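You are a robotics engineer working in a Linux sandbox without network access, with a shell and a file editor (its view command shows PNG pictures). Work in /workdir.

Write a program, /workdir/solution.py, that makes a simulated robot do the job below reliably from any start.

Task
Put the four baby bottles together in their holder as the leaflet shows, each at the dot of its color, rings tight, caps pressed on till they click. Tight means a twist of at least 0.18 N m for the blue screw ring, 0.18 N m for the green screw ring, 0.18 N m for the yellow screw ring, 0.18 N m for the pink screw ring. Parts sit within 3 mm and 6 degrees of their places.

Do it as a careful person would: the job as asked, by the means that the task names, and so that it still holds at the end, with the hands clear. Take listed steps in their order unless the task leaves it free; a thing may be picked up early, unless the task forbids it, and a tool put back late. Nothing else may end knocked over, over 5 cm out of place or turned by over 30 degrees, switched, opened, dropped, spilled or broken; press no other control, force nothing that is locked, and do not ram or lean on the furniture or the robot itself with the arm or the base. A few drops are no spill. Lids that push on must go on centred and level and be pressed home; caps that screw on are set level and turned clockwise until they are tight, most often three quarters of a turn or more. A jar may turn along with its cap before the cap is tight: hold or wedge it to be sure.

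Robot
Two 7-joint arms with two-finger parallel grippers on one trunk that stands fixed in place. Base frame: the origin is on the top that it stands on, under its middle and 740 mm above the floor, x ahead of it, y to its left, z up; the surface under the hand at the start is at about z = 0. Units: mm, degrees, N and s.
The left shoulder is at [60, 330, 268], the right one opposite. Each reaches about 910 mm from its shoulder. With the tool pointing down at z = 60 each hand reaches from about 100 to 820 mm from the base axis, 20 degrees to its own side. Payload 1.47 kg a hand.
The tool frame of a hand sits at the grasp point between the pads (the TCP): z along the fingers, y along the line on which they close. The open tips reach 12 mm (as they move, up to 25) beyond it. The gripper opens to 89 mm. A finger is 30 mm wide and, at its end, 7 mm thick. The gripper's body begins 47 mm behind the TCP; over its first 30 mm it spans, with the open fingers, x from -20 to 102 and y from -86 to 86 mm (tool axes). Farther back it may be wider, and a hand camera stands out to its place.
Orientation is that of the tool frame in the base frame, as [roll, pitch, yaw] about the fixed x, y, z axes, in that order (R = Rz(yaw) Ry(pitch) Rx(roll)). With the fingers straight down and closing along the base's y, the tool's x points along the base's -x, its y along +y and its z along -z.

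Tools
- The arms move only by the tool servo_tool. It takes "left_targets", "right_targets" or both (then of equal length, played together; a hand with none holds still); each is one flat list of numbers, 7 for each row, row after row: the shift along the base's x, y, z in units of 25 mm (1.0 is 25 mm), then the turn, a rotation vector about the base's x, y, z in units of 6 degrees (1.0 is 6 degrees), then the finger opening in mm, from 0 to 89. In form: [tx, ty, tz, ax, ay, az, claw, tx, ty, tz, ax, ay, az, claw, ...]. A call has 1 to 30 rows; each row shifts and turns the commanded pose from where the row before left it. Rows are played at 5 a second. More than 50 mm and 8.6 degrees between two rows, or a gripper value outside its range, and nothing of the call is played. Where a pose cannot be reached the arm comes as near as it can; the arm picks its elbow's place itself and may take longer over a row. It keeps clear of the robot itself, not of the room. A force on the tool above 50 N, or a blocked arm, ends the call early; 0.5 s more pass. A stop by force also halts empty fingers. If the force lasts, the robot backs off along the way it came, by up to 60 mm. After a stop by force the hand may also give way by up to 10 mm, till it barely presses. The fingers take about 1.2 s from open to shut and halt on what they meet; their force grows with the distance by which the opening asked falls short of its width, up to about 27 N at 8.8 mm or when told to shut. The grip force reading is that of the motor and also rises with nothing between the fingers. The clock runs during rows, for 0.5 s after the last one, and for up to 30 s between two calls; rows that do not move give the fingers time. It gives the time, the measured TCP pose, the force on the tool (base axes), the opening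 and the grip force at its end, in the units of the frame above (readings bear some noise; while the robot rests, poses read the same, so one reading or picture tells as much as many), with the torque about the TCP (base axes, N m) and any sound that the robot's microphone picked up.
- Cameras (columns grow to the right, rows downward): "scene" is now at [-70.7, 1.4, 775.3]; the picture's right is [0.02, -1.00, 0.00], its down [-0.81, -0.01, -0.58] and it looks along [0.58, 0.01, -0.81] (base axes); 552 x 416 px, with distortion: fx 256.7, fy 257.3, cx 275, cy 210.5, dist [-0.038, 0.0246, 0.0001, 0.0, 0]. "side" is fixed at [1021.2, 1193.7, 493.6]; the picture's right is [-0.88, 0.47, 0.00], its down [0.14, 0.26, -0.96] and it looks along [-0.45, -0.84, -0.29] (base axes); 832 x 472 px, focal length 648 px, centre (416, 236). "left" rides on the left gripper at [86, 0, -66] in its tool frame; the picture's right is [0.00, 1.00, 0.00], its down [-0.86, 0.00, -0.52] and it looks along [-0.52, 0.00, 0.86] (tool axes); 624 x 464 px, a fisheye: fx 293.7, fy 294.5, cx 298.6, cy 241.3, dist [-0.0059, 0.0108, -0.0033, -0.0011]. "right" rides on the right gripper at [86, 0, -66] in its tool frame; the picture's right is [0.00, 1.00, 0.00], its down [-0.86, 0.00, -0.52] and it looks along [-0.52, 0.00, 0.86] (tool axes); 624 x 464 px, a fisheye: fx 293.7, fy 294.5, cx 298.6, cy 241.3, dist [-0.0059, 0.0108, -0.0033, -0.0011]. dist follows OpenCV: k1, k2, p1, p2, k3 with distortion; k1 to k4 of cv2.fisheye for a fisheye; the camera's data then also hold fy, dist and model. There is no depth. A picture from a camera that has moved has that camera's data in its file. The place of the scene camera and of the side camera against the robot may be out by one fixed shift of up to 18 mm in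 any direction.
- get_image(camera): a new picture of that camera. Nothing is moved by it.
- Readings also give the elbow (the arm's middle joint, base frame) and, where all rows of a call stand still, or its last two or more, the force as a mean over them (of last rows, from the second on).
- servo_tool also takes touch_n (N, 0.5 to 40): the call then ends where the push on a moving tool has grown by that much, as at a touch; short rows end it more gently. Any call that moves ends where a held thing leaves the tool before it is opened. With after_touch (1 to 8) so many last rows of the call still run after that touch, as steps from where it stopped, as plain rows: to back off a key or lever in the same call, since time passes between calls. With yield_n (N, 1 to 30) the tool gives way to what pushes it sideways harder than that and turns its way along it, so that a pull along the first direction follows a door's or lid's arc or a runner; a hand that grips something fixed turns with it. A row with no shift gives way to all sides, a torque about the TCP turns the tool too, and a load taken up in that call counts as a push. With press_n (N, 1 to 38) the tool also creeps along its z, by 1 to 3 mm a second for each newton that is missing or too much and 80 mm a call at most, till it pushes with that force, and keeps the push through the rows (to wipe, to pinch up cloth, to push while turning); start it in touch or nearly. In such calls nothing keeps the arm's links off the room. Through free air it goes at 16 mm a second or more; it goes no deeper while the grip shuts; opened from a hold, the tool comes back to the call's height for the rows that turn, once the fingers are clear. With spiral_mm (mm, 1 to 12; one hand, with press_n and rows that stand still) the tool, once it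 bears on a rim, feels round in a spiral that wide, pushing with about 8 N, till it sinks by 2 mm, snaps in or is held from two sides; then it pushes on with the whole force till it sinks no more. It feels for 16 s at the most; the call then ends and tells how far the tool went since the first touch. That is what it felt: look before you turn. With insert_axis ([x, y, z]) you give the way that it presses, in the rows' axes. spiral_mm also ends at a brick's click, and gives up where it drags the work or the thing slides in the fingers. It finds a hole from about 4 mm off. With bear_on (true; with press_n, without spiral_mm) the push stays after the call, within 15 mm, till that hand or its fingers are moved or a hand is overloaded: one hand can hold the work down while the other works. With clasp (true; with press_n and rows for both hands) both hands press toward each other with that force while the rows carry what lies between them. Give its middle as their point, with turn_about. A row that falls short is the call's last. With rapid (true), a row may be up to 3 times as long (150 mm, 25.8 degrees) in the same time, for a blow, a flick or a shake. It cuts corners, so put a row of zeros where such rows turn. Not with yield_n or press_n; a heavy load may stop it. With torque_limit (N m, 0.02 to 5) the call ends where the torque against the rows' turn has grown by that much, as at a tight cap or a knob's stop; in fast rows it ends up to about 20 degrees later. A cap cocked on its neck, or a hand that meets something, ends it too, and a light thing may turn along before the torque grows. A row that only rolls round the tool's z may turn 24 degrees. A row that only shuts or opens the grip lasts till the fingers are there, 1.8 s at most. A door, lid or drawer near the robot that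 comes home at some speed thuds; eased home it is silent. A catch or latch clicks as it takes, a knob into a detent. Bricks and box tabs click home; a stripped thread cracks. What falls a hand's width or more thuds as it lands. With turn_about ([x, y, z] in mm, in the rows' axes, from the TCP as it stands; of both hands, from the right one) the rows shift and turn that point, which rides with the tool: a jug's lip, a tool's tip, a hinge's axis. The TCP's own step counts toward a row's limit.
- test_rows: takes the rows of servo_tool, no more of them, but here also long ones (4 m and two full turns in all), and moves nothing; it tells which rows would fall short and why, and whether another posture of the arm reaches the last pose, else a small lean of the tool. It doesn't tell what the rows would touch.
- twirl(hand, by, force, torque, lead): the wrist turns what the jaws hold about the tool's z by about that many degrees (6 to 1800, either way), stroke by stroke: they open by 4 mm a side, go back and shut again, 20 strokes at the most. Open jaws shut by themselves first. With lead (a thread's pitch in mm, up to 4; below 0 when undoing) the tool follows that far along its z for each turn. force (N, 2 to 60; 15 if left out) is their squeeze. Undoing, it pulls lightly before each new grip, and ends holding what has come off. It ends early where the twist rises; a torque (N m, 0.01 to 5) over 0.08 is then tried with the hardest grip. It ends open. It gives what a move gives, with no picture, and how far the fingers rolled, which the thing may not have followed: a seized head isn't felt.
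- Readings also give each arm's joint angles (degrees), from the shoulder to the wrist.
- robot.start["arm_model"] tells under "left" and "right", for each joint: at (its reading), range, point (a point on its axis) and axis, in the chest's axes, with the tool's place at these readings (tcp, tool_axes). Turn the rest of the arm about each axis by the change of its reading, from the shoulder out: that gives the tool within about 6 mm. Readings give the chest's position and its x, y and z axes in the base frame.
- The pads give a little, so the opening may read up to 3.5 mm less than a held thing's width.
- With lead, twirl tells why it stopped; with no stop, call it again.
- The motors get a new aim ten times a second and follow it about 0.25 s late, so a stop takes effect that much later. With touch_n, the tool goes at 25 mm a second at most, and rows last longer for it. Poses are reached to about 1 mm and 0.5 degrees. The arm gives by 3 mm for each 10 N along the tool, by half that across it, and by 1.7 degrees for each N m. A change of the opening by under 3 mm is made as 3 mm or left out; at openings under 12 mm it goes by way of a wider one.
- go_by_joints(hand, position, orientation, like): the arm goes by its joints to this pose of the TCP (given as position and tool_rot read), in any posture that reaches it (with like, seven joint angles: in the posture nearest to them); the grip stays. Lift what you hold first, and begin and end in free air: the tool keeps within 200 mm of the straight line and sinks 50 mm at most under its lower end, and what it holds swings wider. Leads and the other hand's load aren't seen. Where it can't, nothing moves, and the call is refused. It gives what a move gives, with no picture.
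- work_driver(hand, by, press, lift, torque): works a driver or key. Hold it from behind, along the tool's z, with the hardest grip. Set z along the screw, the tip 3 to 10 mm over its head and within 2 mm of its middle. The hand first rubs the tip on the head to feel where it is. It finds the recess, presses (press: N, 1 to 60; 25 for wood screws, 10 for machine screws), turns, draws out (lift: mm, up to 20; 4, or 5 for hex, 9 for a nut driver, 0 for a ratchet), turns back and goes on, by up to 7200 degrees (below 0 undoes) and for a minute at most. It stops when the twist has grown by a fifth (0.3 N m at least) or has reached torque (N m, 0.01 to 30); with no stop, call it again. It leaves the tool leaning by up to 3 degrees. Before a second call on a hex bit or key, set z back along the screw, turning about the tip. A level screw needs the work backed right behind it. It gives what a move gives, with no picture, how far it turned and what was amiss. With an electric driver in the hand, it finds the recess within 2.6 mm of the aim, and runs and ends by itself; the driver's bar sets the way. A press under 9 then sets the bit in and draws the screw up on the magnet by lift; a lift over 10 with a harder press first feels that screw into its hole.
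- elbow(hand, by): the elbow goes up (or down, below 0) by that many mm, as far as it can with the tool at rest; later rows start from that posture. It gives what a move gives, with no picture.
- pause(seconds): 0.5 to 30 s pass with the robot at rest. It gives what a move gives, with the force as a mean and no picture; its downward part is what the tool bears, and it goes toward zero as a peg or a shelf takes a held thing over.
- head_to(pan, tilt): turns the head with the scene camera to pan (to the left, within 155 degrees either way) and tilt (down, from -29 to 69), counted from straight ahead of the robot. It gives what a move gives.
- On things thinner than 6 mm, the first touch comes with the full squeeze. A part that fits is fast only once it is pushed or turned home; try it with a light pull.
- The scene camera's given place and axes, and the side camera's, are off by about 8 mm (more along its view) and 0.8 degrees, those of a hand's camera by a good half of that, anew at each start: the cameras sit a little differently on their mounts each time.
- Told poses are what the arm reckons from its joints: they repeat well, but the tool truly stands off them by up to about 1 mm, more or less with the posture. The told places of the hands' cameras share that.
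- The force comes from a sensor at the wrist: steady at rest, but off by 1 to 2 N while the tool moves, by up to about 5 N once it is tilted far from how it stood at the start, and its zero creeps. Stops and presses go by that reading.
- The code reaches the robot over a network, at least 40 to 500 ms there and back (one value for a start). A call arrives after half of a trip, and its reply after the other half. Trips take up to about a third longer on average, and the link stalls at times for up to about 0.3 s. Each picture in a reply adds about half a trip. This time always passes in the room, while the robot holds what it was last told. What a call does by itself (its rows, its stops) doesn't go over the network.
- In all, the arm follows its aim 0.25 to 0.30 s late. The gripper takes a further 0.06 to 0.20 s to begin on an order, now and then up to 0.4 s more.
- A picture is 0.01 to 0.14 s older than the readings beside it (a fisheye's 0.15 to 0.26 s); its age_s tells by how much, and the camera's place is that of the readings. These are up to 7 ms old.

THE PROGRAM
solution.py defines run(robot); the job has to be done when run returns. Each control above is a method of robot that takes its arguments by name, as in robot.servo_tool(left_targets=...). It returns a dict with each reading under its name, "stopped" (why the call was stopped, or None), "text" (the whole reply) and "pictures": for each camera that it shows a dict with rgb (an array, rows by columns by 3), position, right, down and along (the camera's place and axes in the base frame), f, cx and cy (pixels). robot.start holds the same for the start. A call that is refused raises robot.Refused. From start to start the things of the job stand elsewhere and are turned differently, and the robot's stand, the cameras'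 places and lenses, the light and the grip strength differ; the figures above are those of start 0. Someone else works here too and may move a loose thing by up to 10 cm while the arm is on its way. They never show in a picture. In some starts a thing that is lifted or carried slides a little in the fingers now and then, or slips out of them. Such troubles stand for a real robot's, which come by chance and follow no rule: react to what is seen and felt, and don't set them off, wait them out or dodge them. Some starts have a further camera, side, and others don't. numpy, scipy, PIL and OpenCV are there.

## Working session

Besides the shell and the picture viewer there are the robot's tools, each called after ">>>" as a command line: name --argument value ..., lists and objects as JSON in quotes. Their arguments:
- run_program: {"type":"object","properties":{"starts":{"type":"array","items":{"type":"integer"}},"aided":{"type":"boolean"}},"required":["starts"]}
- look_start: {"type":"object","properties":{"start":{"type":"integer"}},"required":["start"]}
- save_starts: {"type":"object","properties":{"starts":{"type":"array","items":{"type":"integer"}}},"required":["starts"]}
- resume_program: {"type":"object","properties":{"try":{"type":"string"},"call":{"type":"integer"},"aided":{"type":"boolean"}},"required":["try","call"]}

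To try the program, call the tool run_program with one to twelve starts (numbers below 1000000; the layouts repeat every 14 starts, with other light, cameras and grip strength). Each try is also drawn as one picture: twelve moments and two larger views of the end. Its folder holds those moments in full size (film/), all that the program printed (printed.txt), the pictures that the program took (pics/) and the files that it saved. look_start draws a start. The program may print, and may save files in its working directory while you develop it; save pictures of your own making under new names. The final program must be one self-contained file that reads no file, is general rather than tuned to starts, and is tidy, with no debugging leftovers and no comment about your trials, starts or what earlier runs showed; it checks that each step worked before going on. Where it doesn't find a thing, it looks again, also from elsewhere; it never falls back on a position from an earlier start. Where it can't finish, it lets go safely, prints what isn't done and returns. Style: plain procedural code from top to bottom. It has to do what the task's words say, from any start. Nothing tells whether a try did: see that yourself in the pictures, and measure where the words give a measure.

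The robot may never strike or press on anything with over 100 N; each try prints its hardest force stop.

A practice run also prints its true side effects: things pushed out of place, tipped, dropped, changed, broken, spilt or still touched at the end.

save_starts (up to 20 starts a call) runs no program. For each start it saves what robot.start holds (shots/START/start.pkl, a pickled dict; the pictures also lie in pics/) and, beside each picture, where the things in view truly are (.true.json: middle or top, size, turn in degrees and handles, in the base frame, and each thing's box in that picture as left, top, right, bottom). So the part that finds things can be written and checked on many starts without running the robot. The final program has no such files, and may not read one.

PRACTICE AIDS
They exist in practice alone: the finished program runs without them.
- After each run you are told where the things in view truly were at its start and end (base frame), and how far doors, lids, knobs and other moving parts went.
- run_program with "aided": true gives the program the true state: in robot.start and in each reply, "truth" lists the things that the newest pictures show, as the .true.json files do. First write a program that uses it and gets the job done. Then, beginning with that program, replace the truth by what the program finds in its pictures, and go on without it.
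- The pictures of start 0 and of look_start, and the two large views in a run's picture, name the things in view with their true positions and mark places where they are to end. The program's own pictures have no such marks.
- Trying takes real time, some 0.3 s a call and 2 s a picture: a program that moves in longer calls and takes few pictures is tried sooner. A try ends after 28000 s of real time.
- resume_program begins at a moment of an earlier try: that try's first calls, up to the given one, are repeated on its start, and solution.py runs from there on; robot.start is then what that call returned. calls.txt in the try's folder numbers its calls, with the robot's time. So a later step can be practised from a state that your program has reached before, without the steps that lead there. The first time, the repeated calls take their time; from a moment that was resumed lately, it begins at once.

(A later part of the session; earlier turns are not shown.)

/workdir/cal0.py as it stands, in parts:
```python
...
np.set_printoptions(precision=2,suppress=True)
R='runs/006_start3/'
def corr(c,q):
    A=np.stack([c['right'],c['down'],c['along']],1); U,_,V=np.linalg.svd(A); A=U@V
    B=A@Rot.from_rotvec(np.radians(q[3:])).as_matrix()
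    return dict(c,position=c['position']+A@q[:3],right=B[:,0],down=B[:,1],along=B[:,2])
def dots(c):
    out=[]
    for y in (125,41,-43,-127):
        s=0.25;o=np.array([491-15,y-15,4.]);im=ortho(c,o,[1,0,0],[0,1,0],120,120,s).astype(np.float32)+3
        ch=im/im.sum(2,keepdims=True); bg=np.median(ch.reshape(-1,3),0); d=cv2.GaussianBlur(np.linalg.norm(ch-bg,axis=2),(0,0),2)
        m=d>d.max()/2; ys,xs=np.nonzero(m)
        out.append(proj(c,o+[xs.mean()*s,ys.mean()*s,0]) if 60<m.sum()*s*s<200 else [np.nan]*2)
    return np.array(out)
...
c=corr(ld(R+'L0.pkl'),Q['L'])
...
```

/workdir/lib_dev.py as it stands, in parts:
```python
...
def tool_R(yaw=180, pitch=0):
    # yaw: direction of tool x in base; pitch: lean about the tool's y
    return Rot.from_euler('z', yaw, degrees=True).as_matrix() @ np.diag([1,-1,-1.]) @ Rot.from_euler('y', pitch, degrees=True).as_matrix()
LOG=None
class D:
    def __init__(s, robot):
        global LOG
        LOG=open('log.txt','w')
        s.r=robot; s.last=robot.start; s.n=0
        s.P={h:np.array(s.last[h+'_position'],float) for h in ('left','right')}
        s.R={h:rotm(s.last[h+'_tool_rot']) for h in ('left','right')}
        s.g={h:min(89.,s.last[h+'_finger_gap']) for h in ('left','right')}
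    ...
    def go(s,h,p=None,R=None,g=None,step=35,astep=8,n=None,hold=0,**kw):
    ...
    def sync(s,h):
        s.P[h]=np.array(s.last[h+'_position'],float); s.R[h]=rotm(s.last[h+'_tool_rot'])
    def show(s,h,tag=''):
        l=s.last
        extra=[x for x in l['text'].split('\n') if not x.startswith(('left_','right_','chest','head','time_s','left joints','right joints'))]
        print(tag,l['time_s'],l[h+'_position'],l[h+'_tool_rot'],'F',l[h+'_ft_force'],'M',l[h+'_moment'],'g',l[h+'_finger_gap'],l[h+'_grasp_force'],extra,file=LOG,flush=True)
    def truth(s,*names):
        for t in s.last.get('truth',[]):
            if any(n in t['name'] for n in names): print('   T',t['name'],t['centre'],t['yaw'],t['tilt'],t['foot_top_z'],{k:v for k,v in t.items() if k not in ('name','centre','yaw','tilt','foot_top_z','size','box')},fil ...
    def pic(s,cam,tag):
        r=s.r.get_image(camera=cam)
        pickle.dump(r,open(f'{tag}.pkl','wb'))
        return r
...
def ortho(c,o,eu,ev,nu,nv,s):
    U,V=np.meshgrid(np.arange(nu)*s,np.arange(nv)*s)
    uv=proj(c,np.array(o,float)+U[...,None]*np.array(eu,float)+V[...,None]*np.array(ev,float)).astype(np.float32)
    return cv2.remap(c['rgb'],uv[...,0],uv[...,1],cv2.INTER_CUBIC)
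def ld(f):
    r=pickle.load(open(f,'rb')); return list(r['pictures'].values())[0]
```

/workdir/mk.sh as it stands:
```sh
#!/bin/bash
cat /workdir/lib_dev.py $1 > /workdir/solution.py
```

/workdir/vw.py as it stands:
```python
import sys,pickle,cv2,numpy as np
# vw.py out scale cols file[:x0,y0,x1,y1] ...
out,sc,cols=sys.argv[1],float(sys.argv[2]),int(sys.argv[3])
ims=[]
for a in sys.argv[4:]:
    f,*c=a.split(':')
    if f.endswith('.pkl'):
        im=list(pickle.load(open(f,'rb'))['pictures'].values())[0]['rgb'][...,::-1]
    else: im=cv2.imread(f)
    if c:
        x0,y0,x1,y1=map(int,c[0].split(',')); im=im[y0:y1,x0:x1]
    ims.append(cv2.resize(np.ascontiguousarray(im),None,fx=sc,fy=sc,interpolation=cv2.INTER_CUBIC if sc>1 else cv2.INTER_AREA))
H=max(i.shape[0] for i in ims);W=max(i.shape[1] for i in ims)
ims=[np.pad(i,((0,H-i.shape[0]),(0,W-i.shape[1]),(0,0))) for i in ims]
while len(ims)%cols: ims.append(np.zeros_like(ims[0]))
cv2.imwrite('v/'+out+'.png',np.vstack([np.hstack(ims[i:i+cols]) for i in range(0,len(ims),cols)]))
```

```bash
cd /workdir; R=runs/007_start3; cat $R/log.txt; tail -3 $R/calls.txt; python3 vw.py a 0.8 4 $R/{fing60,fing89,fingside,b_grip,t_grip,t_hang,t_down,t_rel,n_grip,n_hang,n_down,n_rel,r_grip,r_over,r_hang,r_down}.pkl
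```

```text
 19.3 [449.1, 130.2, 218.7] [-179.9, 44.8, 90.2] F [-1.3, 0.8, 0.7] M [-0.04, -0.18, 0.25] g 88.8 0.1 []
pre 33.4 [463.5, -282.7, 79.4] [179.9, 0.2, 0.1] F [0.0, -0.1, -0.1] M [0.0, 0.0, 0.0] g 72.3 0.1 []
grip 35.5 [463.8, -282.6, 79.6] [179.9, 0.2, 0.1] F [0.0, -0.1, 0.0] M [0.0, 0.01, 0.0] g 52.8 27.6 []
over 38.6 [447.1, -130.1, 130.4] [179.9, 0.2, 0.1] F [-0.4, -0.1, -0.7] M [0.01, -0.07, 0.0] g 52.8 27.3 []
   T blue baby bottle [447.0, -130.0, 111.0] 90.0 0 [61.0, 161.0] {}
down 41.9 [447.3, -130.1, 79.8] [-180.0, 0.3, 0.1] F [-1.3, 0.8, 0.8] M [0.07, 0.01, -0.02] g 52.8 27.4 ["stopped in row 2 (right hand): the force on the tool changed by as much as was asked; the commanded pose now lies on the row's line, as far along as the tool got"]
   T bottle holder [456.0, -2.0, 16.0] 89.0 0 [0.0, 32.0] {}
   T blue baby bottle [447.0, -130.0, 60.0] 90.0 0 [10.0, 110.0] {}
tube 50.9 [556.0, -223.0, 110.8] [-179.9, 0.1, 0.2] F [-0.8, 0.7, 3.8] M [0.02, -0.01, 0.0] g 20.1 27.9 []
up 52.8 [555.0, -223.2, 215.1] [-179.9, 0.2, 0.2] F [-0.3, 0.0, -0.7] M [-0.01, -0.05, 0.0] g 20.1 27.7 []
down 61.7 [446.8, -129.8, 140.7] [-179.9, 0.2, 0.2] F [-0.4, 0.2, -0.1] M [0.08, -0.02, 0.01] g 20.1 28.2 ["stopped in row 1 (right hand): the force on the tool changed by as much as was asked; the commanded pose now lies on the row's line, as far along as the tool got"]
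open 63.4 [446.9, -129.8, 140.7] [-179.9, 0.2, 0.2] F [-0.1, 0.2, -0.4] M [-0.03, -0.01, 0.0] g 51.6 0.1 []
   T blue baby bottle [446.0, -130.0, 60.0] 90.0 0 [10.0, 110.0] {}
   T vent tube [553.0, -392.0, 52.0] 89.0 0 [13.0, 91.0] {}
   T vent tube [553.0, -336.0, 52.0] 89.0 0 [13.0, 91.0] {}
   T vent tube [554.0, -280.0, 52.0] 89.0 0 [13.0, 91.0] {}
   T vent tube [446.0, -130.0, 82.0] 89.0 0 [42.0, 121.0] {}
nip22 75.7 [545.3, 225.9, 38.7] [-180.0, 0.0, 0.3] F [0.5, 0.3, 0.4] M [-0.07, 0.06, 0.02] g 22.8 1.8 []
nip0 77.8 [545.3, 226.0, 38.8] [-180.0, 0.0, 0.3] F [0.4, 0.4, -0.1] M [-0.07, 0.05, 0.01] g 14.1 24.5 []
down 88.1 [446.7, -130.6, 149.4] [179.7, -0.1, 0.3] F [0.6, 0.0, 1.1] M [-0.07, 0.04, 0.02] g 14.1 25.0 ["stopped in row 2 (left hand): the force on the tool changed by as much as was asked; the commanded pose now lies on the row's line, as far along as the tool got"]
   T blue baby bottle [446.0, -130.0, 60.0] 90.0 0 [10.0, 110.0] {}
   T rubber nipple [446.0, -130.0, 133.0] 92.0 0 [115.0, 151.0] {}
   T rubber nipple [546.0, 310.0, 28.0] 90.0 0 [10.0, 46.0] {}
   T rubber nipple [546.0, 394.0, 28.0] 90.0 0 [10.0, 46.0] {}
   T rubber nipple [546.0, 478.0, 28.0] 90.0 0 [10.0, 46.0] {}
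ring 100.3 [462.3, 394.5, 33.0] [179.8, -0.1, 0.3] F [0.5, 0.3, 0.3] M [-0.06, 0.08, 0.01] g 51.9 27.1 []
down 110.0 [447.7, -128.9, 130.3] [179.7, -0.1, 0.3] F [0.1, 0.3, 0.6] M [-0.03, 0.04, 0.01] g 51.9 27.2 ["stopped in row 3 (left hand): the force on the tool changed by as much as was asked; the commanded pose now lies on the row's line, as far along as the tool got"]
   T blue baby bottle [447.0, -129.0, 60.0] 89.0 0 [10.0, 110.0] {}
   T blue screw ring [447.0, -129.0, 117.0] 90.0 0 [107.0, 126.0] {}
   T blue bottle cap [376.0, 310.0, 33.0] 90.0 0 [10.0, 56.0] {}
71 110.0 s servo_tool
72 110.1 s get_image
73 111.3 s servo_tool
```

View /workdir/v/a.png

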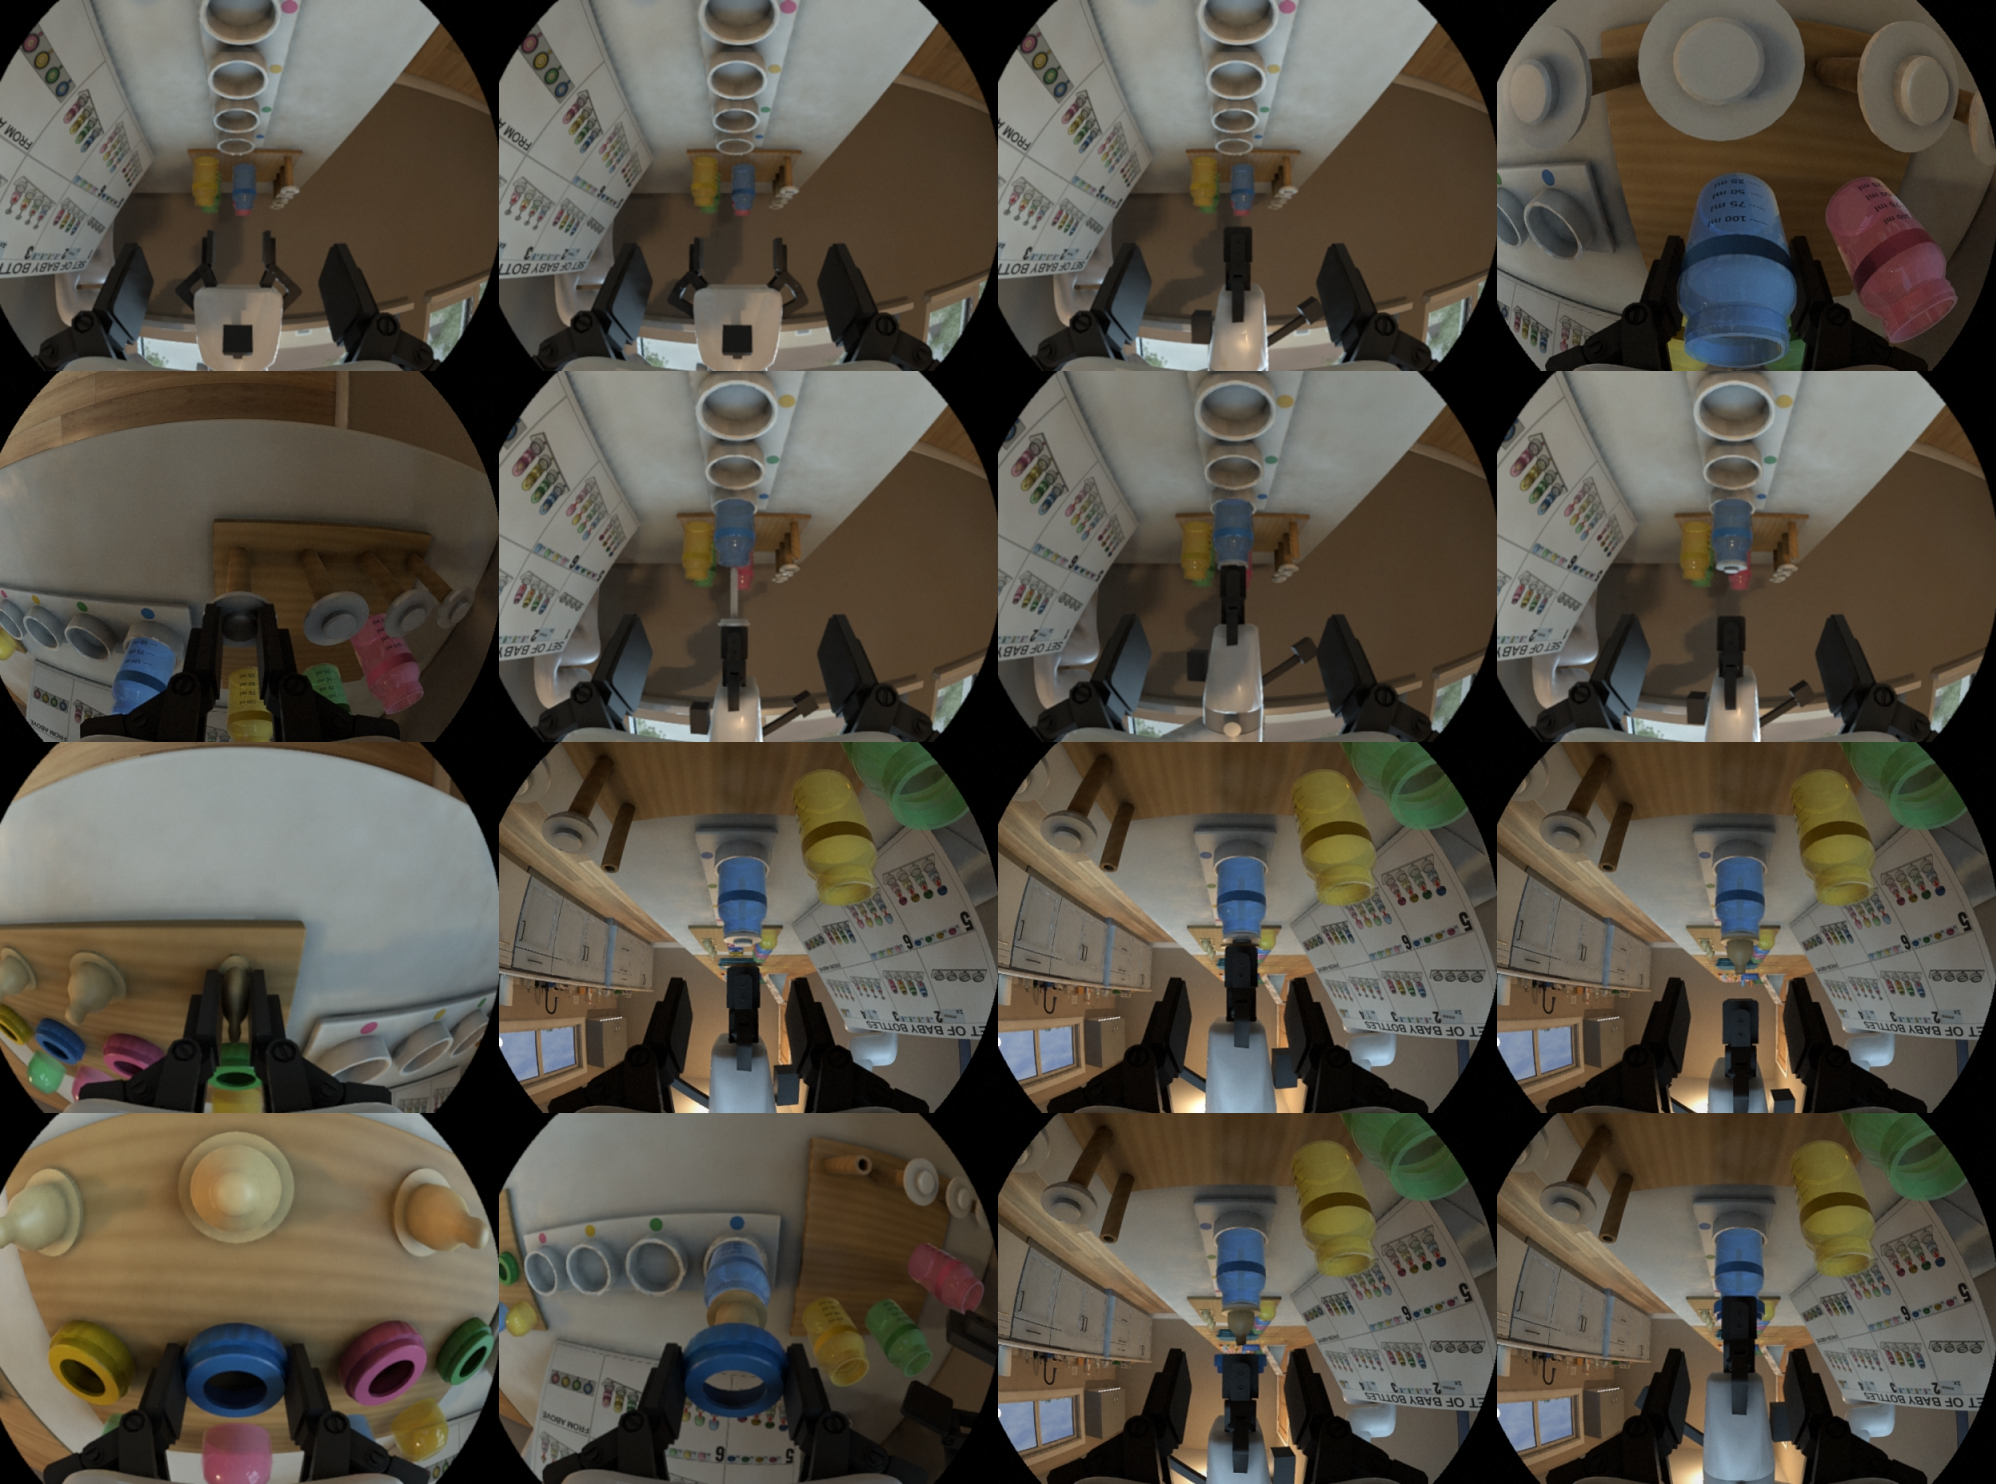

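```bash
cd /workdir; python3 - <<'EOF'
from lib_dev import *
exec(open('cal0.py').read().split("def dots")[0].split("R='runs/006_start3/'")[1])
Q=pickle.load(open('Q3.pkl','rb'))
R='runs/007_start3/'
def prof(c,x,y,z0,z1,w=70,s=0.2):
    d=np.array([x,y,0])-c['position']; d[2]=0; d/=np.linalg.norm(d); eu=np.array([d[1],-d[0],0])
    im=ortho(c,np.array([x,y,z1])-eu*w/2,eu,[0,0,-1],int(w/s),int((z1-z0)/s),s)
    im=np.clip(im*(220/np.percentile(im,99)),0,255).astype(np.uint8)
    for z in range(int(np.ceil(z0/10))*10,z1,10):
        v=int((z1-z)/s); cv2.line(im,(0,v),(14,v),(255,255,0),1); cv2.putText(im,str(z),(15,v+4),0,0.4,(255,255,0))
    for u in range(-30,31,10):
        cv2.line(im,(int((u+w/2)/s),0),(int((u+w/2)/s),10),(255,255,0),1)
    return im
a=[prof(corr(ld(R+f+'.pkl'),Q[h]),447,-130,85,215) for f,h in (('t_hang','L'),('t_rel','L'),('n_rel','R'),('r_hang','R'))]
a.append(prof(corr(ld(R+'fing60.pkl'),Q['L']),450-45,-50,170,300))
cv2.imwrite('v/a.png',np.hstack(a)[...,::-1])
EOF
cat > e4.py <<'EOF'
def run(robot):
    d=D(robot); h='left'; d.g[h]=0
    d.show(h,'start'); d.truth('blue')
    for i in range(10):
        R=Rot.from_euler('z',-20,degrees=True).as_matrix()@d.R[h]
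        d.go(h,R=R,n=3,press_n=6); d.show(h,f'turn{i}'); d.truth('blue baby','blue screw','holder')
        if i==6: break
    d.pic('right','turned')
EOF
./mk.sh e4.py
```

```text
(no output)
```

View /workdir/v/a.png

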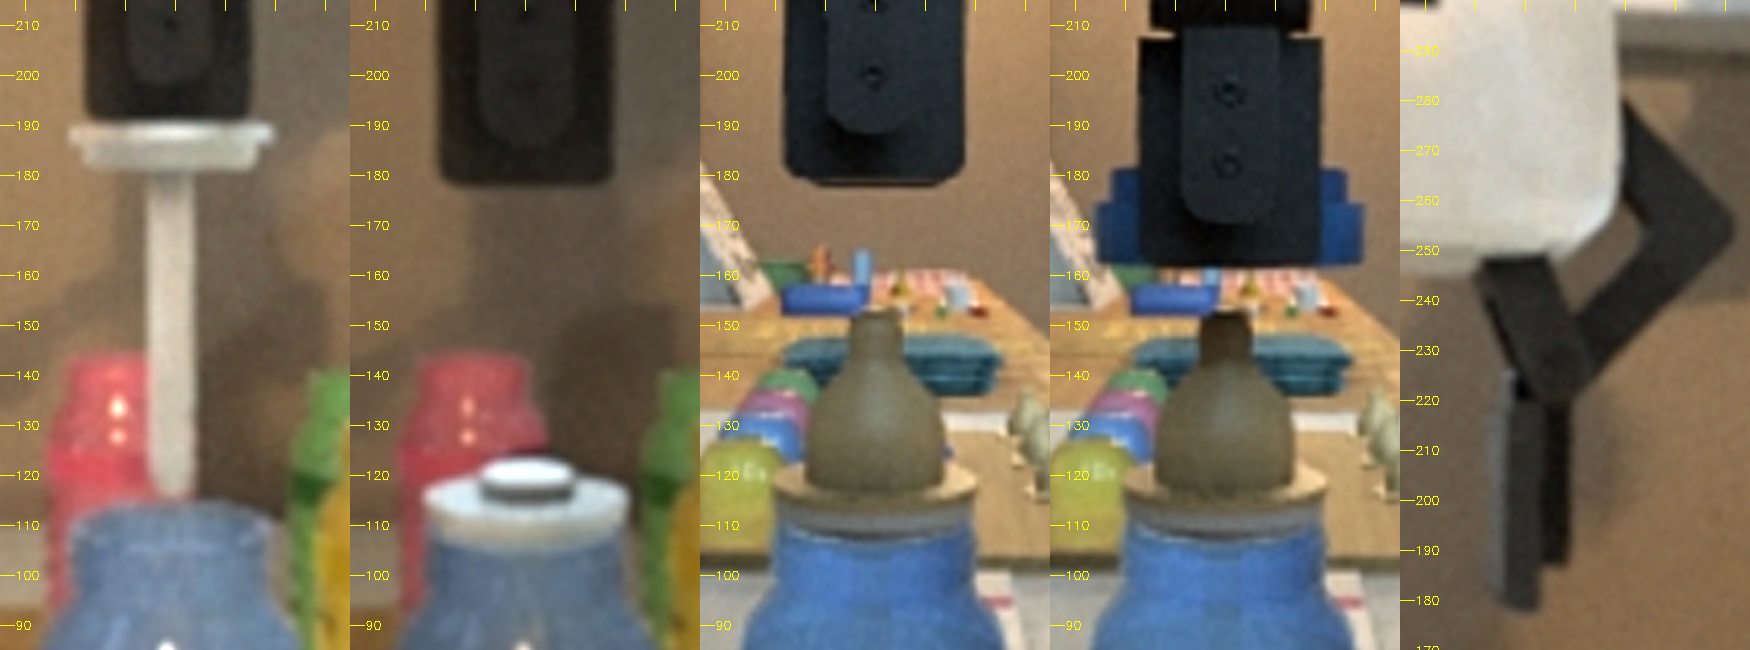

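>>> resume_program --try "runs/007_start3" --call 73 --aided true

```text
start 3: the program ran to its end; ended at 121 s after 8 calls; force stops 0; side effects: baby ring blue is still touched; picture: runs/008_start3/film.png
truly, at the start (base frame, mm): bottle holder middle [456.0, -1.0, 16.0], turned 89.0 degrees; blue baby bottle middle [463.0, -282.0, 60.0], turned 89.0 degrees; vent tube middle [554.0, -391.0, 52.0], turned 89.0 degrees; rubber nipple middle [546.0, 226.0, 28.0], turned 90.0 degrees; green baby bottle middle [378.0, -329.0, 60.0], turned 89.0 degrees; vent tube middle [554.0, -335.0, 52.0], turned 89.0 degrees; rubber nipple middle [546.0, 310.0, 28.0], turned 90.0 degrees; yellow baby bottle middle [379.0, -237.0, 60.0], turned 89.0 degrees; vent tube middle [555.0, -279.0, 52.0], turned 89.0 degrees; rubber nipple middle [546.0, 394.0, 28.0], turned 90.0 degrees; pink baby bottle middle [462.0, -374.0, 60.0], turned 89.0 degrees; vent tube middle [555.0, -223.0, 52.0], turned 89.0 degrees; rubber nipple middle [546.0, 478.0, 28.0], turned 90.0 degrees; blue screw ring middle [462.0, 394.0, 19.0], turned 90.0 degrees; blue bottle cap middle [376.0, 310.0, 33.0], turned 90.0 degrees; green screw ring middle [462.0, 226.0, 19.0], turned 90.0 degrees
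truly, at the end (base frame, mm): bottle holder middle [456.0, -2.0, 16.0], turned 89.0 degrees; blue baby bottle middle [447.0, -130.0, 60.0], turned 84.0 degrees; vent tube middle [553.0, -392.0, 52.0], turned 89.0 degrees; rubber nipple middle [447.0, -130.0, 133.0], turned 86.0 degrees; green baby bottle middle [377.0, -330.0, 60.0], turned 89.0 degrees; vent tube middle [553.0, -336.0, 52.0], turned 89.0 degrees; rubber nipple middle [546.0, 310.0, 28.0], turned 90.0 degrees; yellow baby bottle middle [378.0, -238.0, 60.0], turned 89.0 degrees; vent tube middle [554.0, -280.0, 52.0], turned 89.0 degrees; rubber nipple middle [546.0, 394.0, 28.0], turned 90.0 degrees; pink baby bottle middle [461.0, -375.0, 60.0], turned 89.0 degrees; vent tube middle [447.0, -130.0, 81.0], turned 82.0 degrees; rubber nipple middle [546.0, 478.0, 28.0], turned 90.0 degrees; blue screw ring middle [447.0, -130.0, 115.0], turned -50.0 degrees; blue bottle cap middle [376.0, 310.0, 33.0], turned 90.0 degrees; green screw ring middle [462.0, 226.0, 19.0], turned 90.0 degrees
```

```bash
cd /workdir; cat runs/008_start3/log.txt | grep -v holder | cut -c1-250; grep -n "" runs/007_start3/calls.txt | sed -n 28,42p | cut -d: -f2 | tr '\n' ';'
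```

```text
start 111.3 [447.9, -128.8, 130.4] [179.7, -0.1, 0.3] F [0.2, 0.2, 0.3] M [-0.03, 0.03, 0.01] g 51.9 28.0 []
   T blue baby bottle [447.0, -129.0, 60.0] 89.0 0 [10.0, 110.0] {}
   T blue screw ring [447.0, -129.0, 117.0] 90.0 0 [107.0, 126.0] {}
   T blue bottle cap [376.0, 310.0, 33.0] 90.0 0 [10.0, 56.0] {}
turn0 112.5 [448.0, -129.6, 130.0] [179.7, -0.1, -20.0] F [-0.6, 0.3, 5.9] M [0.11, 0.2, 0.04] g 51.9 28.0 []
   T blue baby bottle [447.0, -130.0, 60.0] 84.0 0 [10.0, 110.0] {}
   T blue screw ring [447.0, -130.0, 117.0] 70.0 0 [107.0, 126.0] {}
turn1 113.8 [448.0, -129.7, 129.8] [179.7, -0.2, -39.8] F [-1.2, 0.5, 5.6] M [0.08, 0.11, 0.04] g 51.9 27.4 []
   T blue baby bottle [447.0, -130.0, 60.0] 84.0 0 [10.0, 110.0] {}
   T blue screw ring [447.0, -130.0, 116.0] 50.0 0 [107.0, 126.0] {}
turn2 115.2 [448.0, -129.7, 129.6] [179.8, -0.2, -59.8] F [-1.0, 0.6, 5.9] M [0.05, 0.15, 0.04] g 51.9 27.3 []
   T blue baby bottle [447.0, -130.0, 60.0] 84.0 0 [10.0, 110.0] {}
   T blue screw ring [447.0, -130.0, 116.0] 30.0 0 [107.0, 125.0] {}
turn3 116.4 [447.7, -129.8, 129.6] [179.8, -0.2, -79.6] F [-1.1, 0.2, 5.9] M [0.1, 0.15, 0.04] g 51.9 27.3 []
   T blue baby bottle [447.0, -130.0, 60.0] 84.0 0 [10.0, 110.0] {}
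   T blue screw ring [447.0, -130.0, 116.0] 10.0 0 [107.0, 125.0] {}
turn4 117.8 [447.7, -129.9, 129.3] [179.8, -0.2, -99.9] F [-0.6, 0.3, 5.6] M [0.07, 0.17, 0.03] g 51.9 27.3 []
   T blue baby bottle [447.0, -130.0, 60.0] 84.0 0 [10.0, 110.0] {}
   T blue screw ring [447.0, -130.0, 116.0] -10.0 0 [106.0, 125.0] {}
turn5 119.0 [447.6, -129.9, 129.1] [179.9, -0.2, -120.0] F [-0.6, -0.2, 5.8] M [0.09, 0.12, 0.04] g 51.9 27.2 []
   T blue baby bottle [447.0, -130.0, 60.0] 84.0 0 [10.0, 110.0] {}
   T blue screw ring [447.0, -129.0, 115.0] -30.0 0 [106.0, 125.0] {}
turn6 120.3 [447.7, -129.8, 128.6] [179.9, -0.2, -139.9] F [-0.9, 0.6, 6.4] M [0.07, 0.16, 0.03] g 51.9 27.7 []
   T blue baby bottle [447.0, -130.0, 60.0] 84.0 0 [10.0, 110.0] {}
   T blue screw ring [447.0, -130.0, 115.0] -50.0 0 [106.0, 125.0] {}
28 51.0 s get_image;29 52.8 s servo_tool;30 54.7 s servo_tool;31 54.9 s get_image;32 58.5 s servo_tool;33 58.7 s get_image;34 60.0 s servo_tool;35 60.2 s get_image;36 61.7 s servo_tool;37 61.8 s get_image;38 63.4 s servo_tool;39 64.4 s servo_tool;40 64.6 s get_image;41 64.8 s get_image;42 65.9 s servo_tool;
```

```bash
cd /workdir; cat > e4.py <<'EOF'
def rz(a): return Rot.from_euler('z',a,degrees=True).as_matrix()
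def run(robot):
    d=D(robot); h='left'; d.g[h]=0
    d.show(h,'start')
    for k in range(2):
        d.go(h,g=62); d.go(h,R=tool_R(-40)); d.go(h,R=tool_R(60)); d.go(h,g=0); d.show(h,'regrip')
        for i in range(6):
            d.go(h,R=rz(-30)@d.R[h],n=4,press_n=20,torque_limit=0.4); d.show(h,f'turn{i}'); d.truth('blue baby','blue screw')
            if d.last['stopped']: break
        if d.last['stopped']: break
    d.truth('holder','nipple','tube')
    d.pic('right','turned')
EOF
./mk.sh e4.py
```

```text
(no output)
```

>>> resume_program --try "runs/008_start3" --call 80 --aided true

```text
start 3: the program ran to its end; ended at 159 s after 21 calls; force stops 0; side effects: baby bottle blue is still touched; baby ring blue is still touched; picture: runs/009_start3/film.png
truly, at the start (base frame, mm): bottle holder middle [456.0, -1.0, 16.0], turned 89.0 degrees; blue baby bottle middle [463.0, -282.0, 60.0], turned 89.0 degrees; vent tube middle [554.0, -391.0, 52.0], turned 89.0 degrees; rubber nipple middle [546.0, 226.0, 28.0], turned 90.0 degrees; green baby bottle middle [378.0, -329.0, 60.0], turned 89.0 degrees; vent tube middle [554.0, -335.0, 52.0], turned 89.0 degrees; rubber nipple middle [546.0, 310.0, 28.0], turned 90.0 degrees; yellow baby bottle middle [379.0, -237.0, 60.0], turned 89.0 degrees; vent tube middle [555.0, -279.0, 52.0], turned 89.0 degrees; rubber nipple middle [546.0, 394.0, 28.0], turned 90.0 degrees; pink baby bottle middle [462.0, -374.0, 60.0], turned 89.0 degrees; vent tube middle [555.0, -223.0, 52.0], turned 89.0 degrees; rubber nipple middle [546.0, 478.0, 28.0], turned 90.0 degrees; blue screw ring middle [462.0, 394.0, 19.0], turned 90.0 degrees; blue bottle cap middle [376.0, 310.0, 33.0], turned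 90.0 degrees; green screw ring middle [462.0, 226.0, 19.0], turned 90.0 degrees
truly, at the end (base frame, mm): bottle holder middle [457.0, -2.0, 16.0], turned 89.0 degrees; blue baby bottle middle [448.0, -130.0, 60.0], turned -66.0 degrees; vent tube middle [553.0, -392.0, 52.0], turned 89.0 degrees; rubber nipple middle [449.0, -130.0, 133.0], turned -64.0 degrees; green baby bottle middle [377.0, -330.0, 60.0], turned 89.0 degrees; vent tube middle [553.0, -336.0, 52.0], turned 89.0 degrees; rubber nipple middle [546.0, 310.0, 28.0], turned 90.0 degrees; yellow baby bottle middle [378.0, -238.0, 60.0], turned 89.0 degrees; vent tube middle [554.0, -280.0, 52.0], turned 89.0 degrees; rubber nipple middle [546.0, 394.0, 28.0], turned 90.0 degrees; pink baby bottle middle [461.0, -375.0, 60.0], turned 89.0 degrees; vent tube middle [448.0, -130.0, 81.0], turned -67.0 degrees; rubber nipple middle [546.0, 478.0, 28.0], turned 90.0 degrees; blue screw ring middle [448.0, -130.0, 113.0], turned -52.0 degrees; blue bottle cap middle [376.0, 310.0, 33.0], turned 90.0 degrees; green screw ring middle [462.0, 226.0, 19.0], turned 90.0 degrees
```

```bash
cd /workdir; cat runs/009_start3/log.txt | cut -c1-250
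```

```text
start 120.3 [447.7, -129.6, 128.9] [179.9, -0.2, -139.9] F [-0.9, 0.6, 6.4] M [0.07, 0.16, 0.03] g 51.9 27.2 []
regrip 130.8 [447.5, -129.0, 125.0] [179.9, 0.2, 60.1] F [-0.1, 0.8, 2.2] M [-0.11, 0.07, -0.01] g 53.7 26.9 []
turn0 132.3 [448.4, -130.4, 124.3] [179.7, 0.3, 30.1] F [-5.5, 5.2, 19.9] M [0.24, 0.29, 0.04] g 53.7 27.2 []
   T blue baby bottle [448.0, -130.0, 60.0] 84.0 1 [10.0, 111.0] {}
   T blue screw ring [448.0, -130.0, 115.0] -80.0 1 [106.0, 125.0] {}
turn1 133.8 [448.1, -130.4, 123.6] [179.7, -0.2, 0.1] F [-4.7, 4.6, 19.2] M [0.17, 0.12, 0.05] g 53.7 26.7 []
   T blue baby bottle [448.0, -130.0, 60.0] 84.0 0 [10.0, 111.0] {}
   T blue screw ring [448.0, -130.0, 115.0] -111.0 0 [105.0, 124.0] {}
turn2 135.3 [448.7, -130.6, 122.6] [179.8, -0.3, -29.9] F [-3.9, 4.5, 19.1] M [0.07, 0.08, 0.04] g 53.7 27.1 []
   T blue baby bottle [448.0, -130.0, 60.0] 84.0 1 [10.0, 111.0] {}
   T blue screw ring [448.0, -131.0, 114.0] -141.0 1 [105.0, 124.0] {}
turn3 136.8 [448.5, -131.1, 122.0] [-179.7, -0.4, -59.8] F [-4.1, 4.4, 18.9] M [0.03, 0.2, 0.04] g 53.7 26.4 []
   T blue baby bottle [448.0, -130.0, 60.0] 84.0 1 [10.0, 111.0] {}
   T blue screw ring [448.0, -131.0, 114.0] -171.0 1 [104.0, 124.0] {}
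turn4 138.5 [448.3, -131.4, 121.7] [-179.9, -0.5, -90.0] F [-3.0, 3.3, 18.1] M [0.02, 0.18, 0.01] g 53.7 27.0 []
   T blue baby bottle [448.0, -130.0, 60.0] 84.0 1 [10.0, 111.0] {}
   T blue screw ring [448.0, -131.0, 114.0] 158.0 1 [104.0, 124.0] {}
turn5 140.1 [447.8, -131.2, 119.7] [-179.6, 0.1, -119.9] F [-5.2, 5.3, 20.3] M [0.19, 0.29, 0.05] g 53.7 26.6 []
   T blue baby bottle [448.0, -130.0, 60.0] 84.0 1 [10.0, 111.0] {}
   T blue screw ring [448.0, -130.0, 113.0] 128.0 0 [104.0, 123.0] {}
regrip 149.7 [447.5, -129.2, 107.7] [179.6, 0.1, 60.0] F [0.6, 0.0, 0.4] M [-0.02, 0.08, 0.0] g 53.1 27.2 []
turn0 151.2 [448.0, -129.5, 107.4] [179.6, 0.2, 30.2] F [-7.1, 7.0, 20.2] M [0.27, 0.41, 0.18] g 53.1 27.3 []
   T blue baby bottle [448.0, -130.0, 60.0] 72.0 0 [10.0, 110.0] {}
   T blue screw ring [448.0, -130.0, 113.0] 98.0 0 [104.0, 122.0] {}
turn1 152.7 [448.1, -129.6, 107.2] [179.7, -0.1, 0.3] F [-5.0, 5.8, 18.2] M [0.27, 0.29, 0.19] g 53.1 27.5 []
   T blue baby bottle [448.0, -130.0, 60.0] 46.0 0 [10.0, 110.0] {}
   T blue screw ring [448.0, -130.0, 113.0] 68.0 0 [104.0, 122.0] {}
turn2 154.4 [449.4, -130.4, 107.3] [179.7, -0.3, -29.8] F [-5.1, 6.4, 19.8] M [0.33, 0.24, 0.18] g 53.1 27.3 []
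   T blue baby bottle [448.0, -130.0, 60.0] 18.0 1 [10.0, 111.0] {}
   T blue screw ring [449.0, -130.0, 113.0] 38.0 1 [104.0, 123.0] {}
turn3 155.9 [448.6, -130.9, 107.5] [179.8, -0.4, -59.7] F [-5.1, 6.3, 20.2] M [0.06, 0.21, 0.17] g 53.1 27.0 []
   T blue baby bottle [448.0, -130.0, 60.0] -10.0 1 [10.0, 111.0] {}
   T blue screw ring [448.0, -131.0, 113.0] 8.0 1 [104.0, 123.0] {}
turn4 157.3 [448.2, -131.2, 107.6] [179.6, -0.3, -89.8] F [-5.4, 6.4, 18.9] M [0.04, 0.35, 0.17] g 53.1 27.7 []
   T blue baby bottle [448.0, -130.0, 60.0] -38.0 1 [10.0, 111.0] {}
   T blue screw ring [448.0, -131.0, 113.0] -22.0 1 [103.0, 123.0] {}
turn5 158.9 [448.2, -130.6, 107.1] [179.7, -0.4, -119.6] F [-5.6, 6.6, 20.0] M [0.08, 0.55, 0.2] g 53.1 26.7 []
   T blue baby bottle [448.0, -130.0, 60.0] -66.0 0 [10.0, 111.0] {}
   T blue screw ring [448.0, -130.0, 113.0] -52.0 0 [104.0, 123.0] {}
   T bottle holder [457.0, -2.0, 16.0] 89.0 0 [0.0, 32.0] {}
   T vent tube [553.0, -392.0, 52.0] 89.0 0 [13.0, 91.0] {}
   T rubber nipple [449.0, -130.0, 133.0] -64.0 0 [115.0, 152.0] {}
   T vent tube [553.0, -336.0, 52.0] 89.0 0 [13.0, 91.0] {}
   T rubber nipple [546.0, 310.0, 28.0] 90.0 0 [10.0, 46.0] {}
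   T vent tube [554.0, -280.0, 52.0] 89.0 0 [13.0, 91.0] {}
   T rubber nipple [546.0, 394.0, 28.0] 90.0 0 [10.0, 46.0] {}
   T vent tube [448.0, -130.0, 81.0] -67.0 0 [42.0, 121.0] {}
   T rubber nipple [546.0, 478.0, 28.0] 90.0 0 [10.0, 46.0] {}
```

```bash
cd /workdir; cat >> lib_dev.py <<'EOF'
def rz(a): return Rot.from_euler('z',a,degrees=True).as_matrix()
def ext(g): return 12+np.sqrt(55**2-(35.465-(89-g)/2)**2)-42.04
EOF
cat > e5.py <<'EOF'
def run(robot):
    d=D(robot); h='right'; W=[446.5,-130]
    d.go(h,W+[155],g=0,hold=6); d.go(h,W+[140],touch_n=3); d.show(h,'touch'); d.truth('tube')
    for f in (10,20,35):
        d.go(h,hold=8,press_n=f); d.show(h,f'press{f}'); d.truth('blue baby'); print([t['foot_top_z'] for t in d.last['truth'] if t['name']=='vent tube' and t['centre'][2]>60],file=LOG)
    d.go(h,W+[200],hold=2); d.show(h,'up'); d.truth('tube'); d.pic('left','after')
EOF
./mk.sh e5.py
```

```text
(no output)
```

>>> resume_program --try "runs/007_start3" --call 42 --aided true

```text
start 3: the program ran to its end; ended at 79 s after 7 calls; force stops 0; side effects: none; picture: runs/010_start3/film.png
truly, at the start (base frame, mm): bottle holder middle [456.0, -1.0, 16.0], turned 89.0 degrees; blue baby bottle middle [463.0, -282.0, 60.0], turned 89.0 degrees; vent tube middle [554.0, -391.0, 52.0], turned 89.0 degrees; rubber nipple middle [546.0, 226.0, 28.0], turned 90.0 degrees; green baby bottle middle [378.0, -329.0, 60.0], turned 89.0 degrees; vent tube middle [554.0, -335.0, 52.0], turned 89.0 degrees; rubber nipple middle [546.0, 310.0, 28.0], turned 90.0 degrees; yellow baby bottle middle [379.0, -237.0, 60.0], turned 89.0 degrees; vent tube middle [555.0, -279.0, 52.0], turned 89.0 degrees; rubber nipple middle [546.0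, 394.0, 28.0], turned 90.0 degrees; pink baby bottle middle [462.0, -374.0, 60.0], turned 89.0 degrees; vent tube middle [555.0, -223.0, 52.0], turned 89.0 degrees; rubber nipple middle [546.0, 478.0, 28.0], turned 90.0 degrees; blue screw ring middle [462.0, 394.0, 19.0], turned 90.0 degrees; blue bottle cap middle [376.0, 310.0, 33.0], turned 90.0 degrees; green screw ring middle [462.0, 226.0, 19.0], turned 90.0 degrees
truly, at the end (base frame, mm): bottle holder middle [456.0, -2.0, 16.0], turned 89.0 degrees; blue baby bottle middle [447.0, -129.0, 60.0], turned 90.0 degrees; vent tube middle [553.0, -392.0, 52.0], turned 89.0 degrees; rubber nipple middle [546.0, 226.0, 28.0], turned 90.0 degrees; green baby bottle middle [377.0, -330.0, 60.0], turned 89.0 degrees; vent tube middle [553.0, -336.0, 52.0], turned 89.0 degrees; rubber nipple middle [546.0, 310.0, 28.0], turned 90.0 degrees; yellow baby bottle middle [378.0, -238.0, 60.0], turned 89.0 degrees; vent tube middle [554.0, -280.0, 52.0], turned 89.0 degrees; rubber nipple middle [546.0, 394.0, 28.0], turned 90.0 degrees; pink baby bottle middle [461.0, -375.0, 60.0], turned 89.0 degrees; vent tube middle [448.0, -129.0, 79.0], turned 89.0 degrees; rubber nipple middle [546.0, 478.0, 28.0], turned 90.0 degrees; blue screw ring middle [462.0, 394.0, 19.0], turned 90.0 degrees; blue bottle cap middle [376.0, 310.0, 33.0], turned 90.0 degrees; green screw ring middle [462.0, 226.0, 19.0], turned 90.0 degrees
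```

```bash
cd /workdir; cat runs/010_start3/log.txt | grep -v "T vent tube \[55" | cut -c1-350
cat > e6.py <<'EOF'
def run(robot):
    d=D(robot); h='left'; W=[447,-130]
    d.go(h,g=62); d.go(h,W+[145]); d.show(h,'a'); d.truth('blue screw')
    for k in range(3):
        d.go(h,R=tool_R(-40)); d.go(h,R=tool_R(60)); d.sync(h); d.go(h,W+[141-1.5*k],hold=1); d.go(h,g=0); d.show(h,'regrip')
        for i in range(6):
            d.go(h,R=rz(-30)@d.R[h],n=4,press_n=37 if k else 10,torque_limit=0.5); d.show(h,f'turn{i}'); d.truth('blue baby','blue screw')
            if d.last['stopped']: break
        if d.last['stopped']: break
        d.go(h,d.P[h]+[0,0,12 if k else 4],hold=1); d.show(h,'ease'); d.go(h,g=60); d.show(h,'open')
    d.truth('holder')
    d.pic('right','turned')
EOF
./mk.sh e6.py
```

```text
touch 69.7 [446.6, -129.6, 144.7] [179.9, 0.3, 0.1] F [-0.4, -0.1, 0.8] M [0.0, 0.0, 0.0] g 0.0 22.3 ["stopped in row 1 (right hand): the force on the tool changed by as much as was asked; the commanded pose now lies on the row's line, as far along as the tool got"]
   T vent tube [446.0, -130.0, 82.0] 89.0 0 [42.0, 121.0] {}
press10 72.2 [447.2, -129.3, 144.4] [-180.0, 0.0, 0.1] F [-2.4, -1.2, 9.9] M [-0.03, 0.06, 0.01] g 0.0 21.7 []
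   T blue baby bottle [447.0, -130.0, 60.0] 90.0 0 [10.0, 110.0] {}
[[42.0, 121.0]]
press20 74.7 [449.1, -127.6, 142.1] [-179.9, -0.1, 0.0] F [-4.3, -2.1, 20.4] M [-0.03, 0.22, -0.05] g 0.0 22.0 []
   T blue baby bottle [448.0, -129.0, 60.0] 90.0 1 [9.0, 111.0] {}
[[40.0, 118.0]]
press35 77.2 [450.2, -127.0, 142.0] [-179.8, -0.1, 0.0] F [-9.4, -3.8, 35.3] M [-0.13, 0.49, -0.07] g 0.0 22.6 []
   T blue baby bottle [449.0, -129.0, 60.0] 90.0 2 [9.0, 111.0] {}
[[39.0, 119.0]]
up 78.6 [442.5, -132.7, 180.4] [179.8, 0.0, 0.1] F [0.0, -0.1, -0.2] M [0.01, 0.01, 0.0] g 0.0 22.3 []
   T vent tube [448.0, -129.0, 79.0] 89.0 0 [40.0, 118.0] {}
```

>>> resume_program --try "runs/008_start3" --call 80 --aided true

```text
start 3: the program ran to its end; ended at 187 s after 39 calls; force stops 0; side effects: none; picture: runs/011_start3/film.png
truly, at the start (base frame, mm): bottle holder middle [456.0, -1.0, 16.0], turned 89.0 degrees; blue baby bottle middle [463.0, -282.0, 60.0], turned 89.0 degrees; vent tube middle [554.0, -391.0, 52.0], turned 89.0 degrees; rubber nipple middle [546.0, 226.0, 28.0], turned 90.0 degrees; green baby bottle middle [378.0, -329.0, 60.0], turned 89.0 degrees; vent tube middle [554.0, -335.0, 52.0], turned 89.0 degrees; rubber nipple middle [546.0, 310.0, 28.0], turned 90.0 degrees; yellow baby bottle middle [379.0, -237.0, 60.0], turned 89.0 degrees; vent tube middle [555.0, -279.0, 52.0], turned 89.0 degrees; rubber nipple middle [546.0, 394.0, 28.0], turned 90.0 degrees; pink baby bottle middle [462.0, -374.0, 60.0], turned 89.0 degrees; vent tube middle [555.0, -223.0, 52.0], turned 89.0 degrees; rubber nipple middle [546.0, 478.0, 28.0], turned 90.0 degrees; blue screw ring middle [462.0, 394.0, 19.0], turned 90.0 degrees;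 blue bottle cap middle [376.0, 310.0, 33.0], turned 90.0 degrees; green screw ring middle [462.0, 226.0, 19.0], turned 90.0 degrees
truly, at the end (base frame, mm): bottle holder middle [457.0, -2.0, 16.0], turned 89.0 degrees; blue baby bottle middle [448.0, -130.0, 60.0], turned 75.0 degrees; vent tube middle [553.0, -392.0, 52.0], turned 89.0 degrees; rubber nipple middle [448.0, -129.0, 132.0], turned -27.0 degrees; green baby bottle middle [377.0, -330.0, 60.0], turned 89.0 degrees; vent tube middle [553.0, -336.0, 52.0], turned 89.0 degrees; rubber nipple middle [546.0, 310.0, 28.0], turned 90.0 degrees; yellow baby bottle middle [378.0, -238.0, 60.0], turned 89.0 degrees; vent tube middle [554.0, -280.0, 52.0], turned 89.0 degrees; rubber nipple middle [546.0, 394.0, 28.0], turned 90.0 degrees; pink baby bottle middle [461.0, -375.0, 60.0], turned 89.0 degrees; vent tube middle [448.0, -130.0, 80.0], turned 70.0 degrees; rubber nipple middle [546.0, 478.0, 28.0], turned 90.0 degrees; blue screw ring middle [448.0, -130.0, 109.0], turned 130.0 degrees; blue bottle cap middle [376.0, 310.0, 33.0], turned 90.0 degrees; green screw ring middle [462.0, 226.0, 19.0], turned 90.0 degrees
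```

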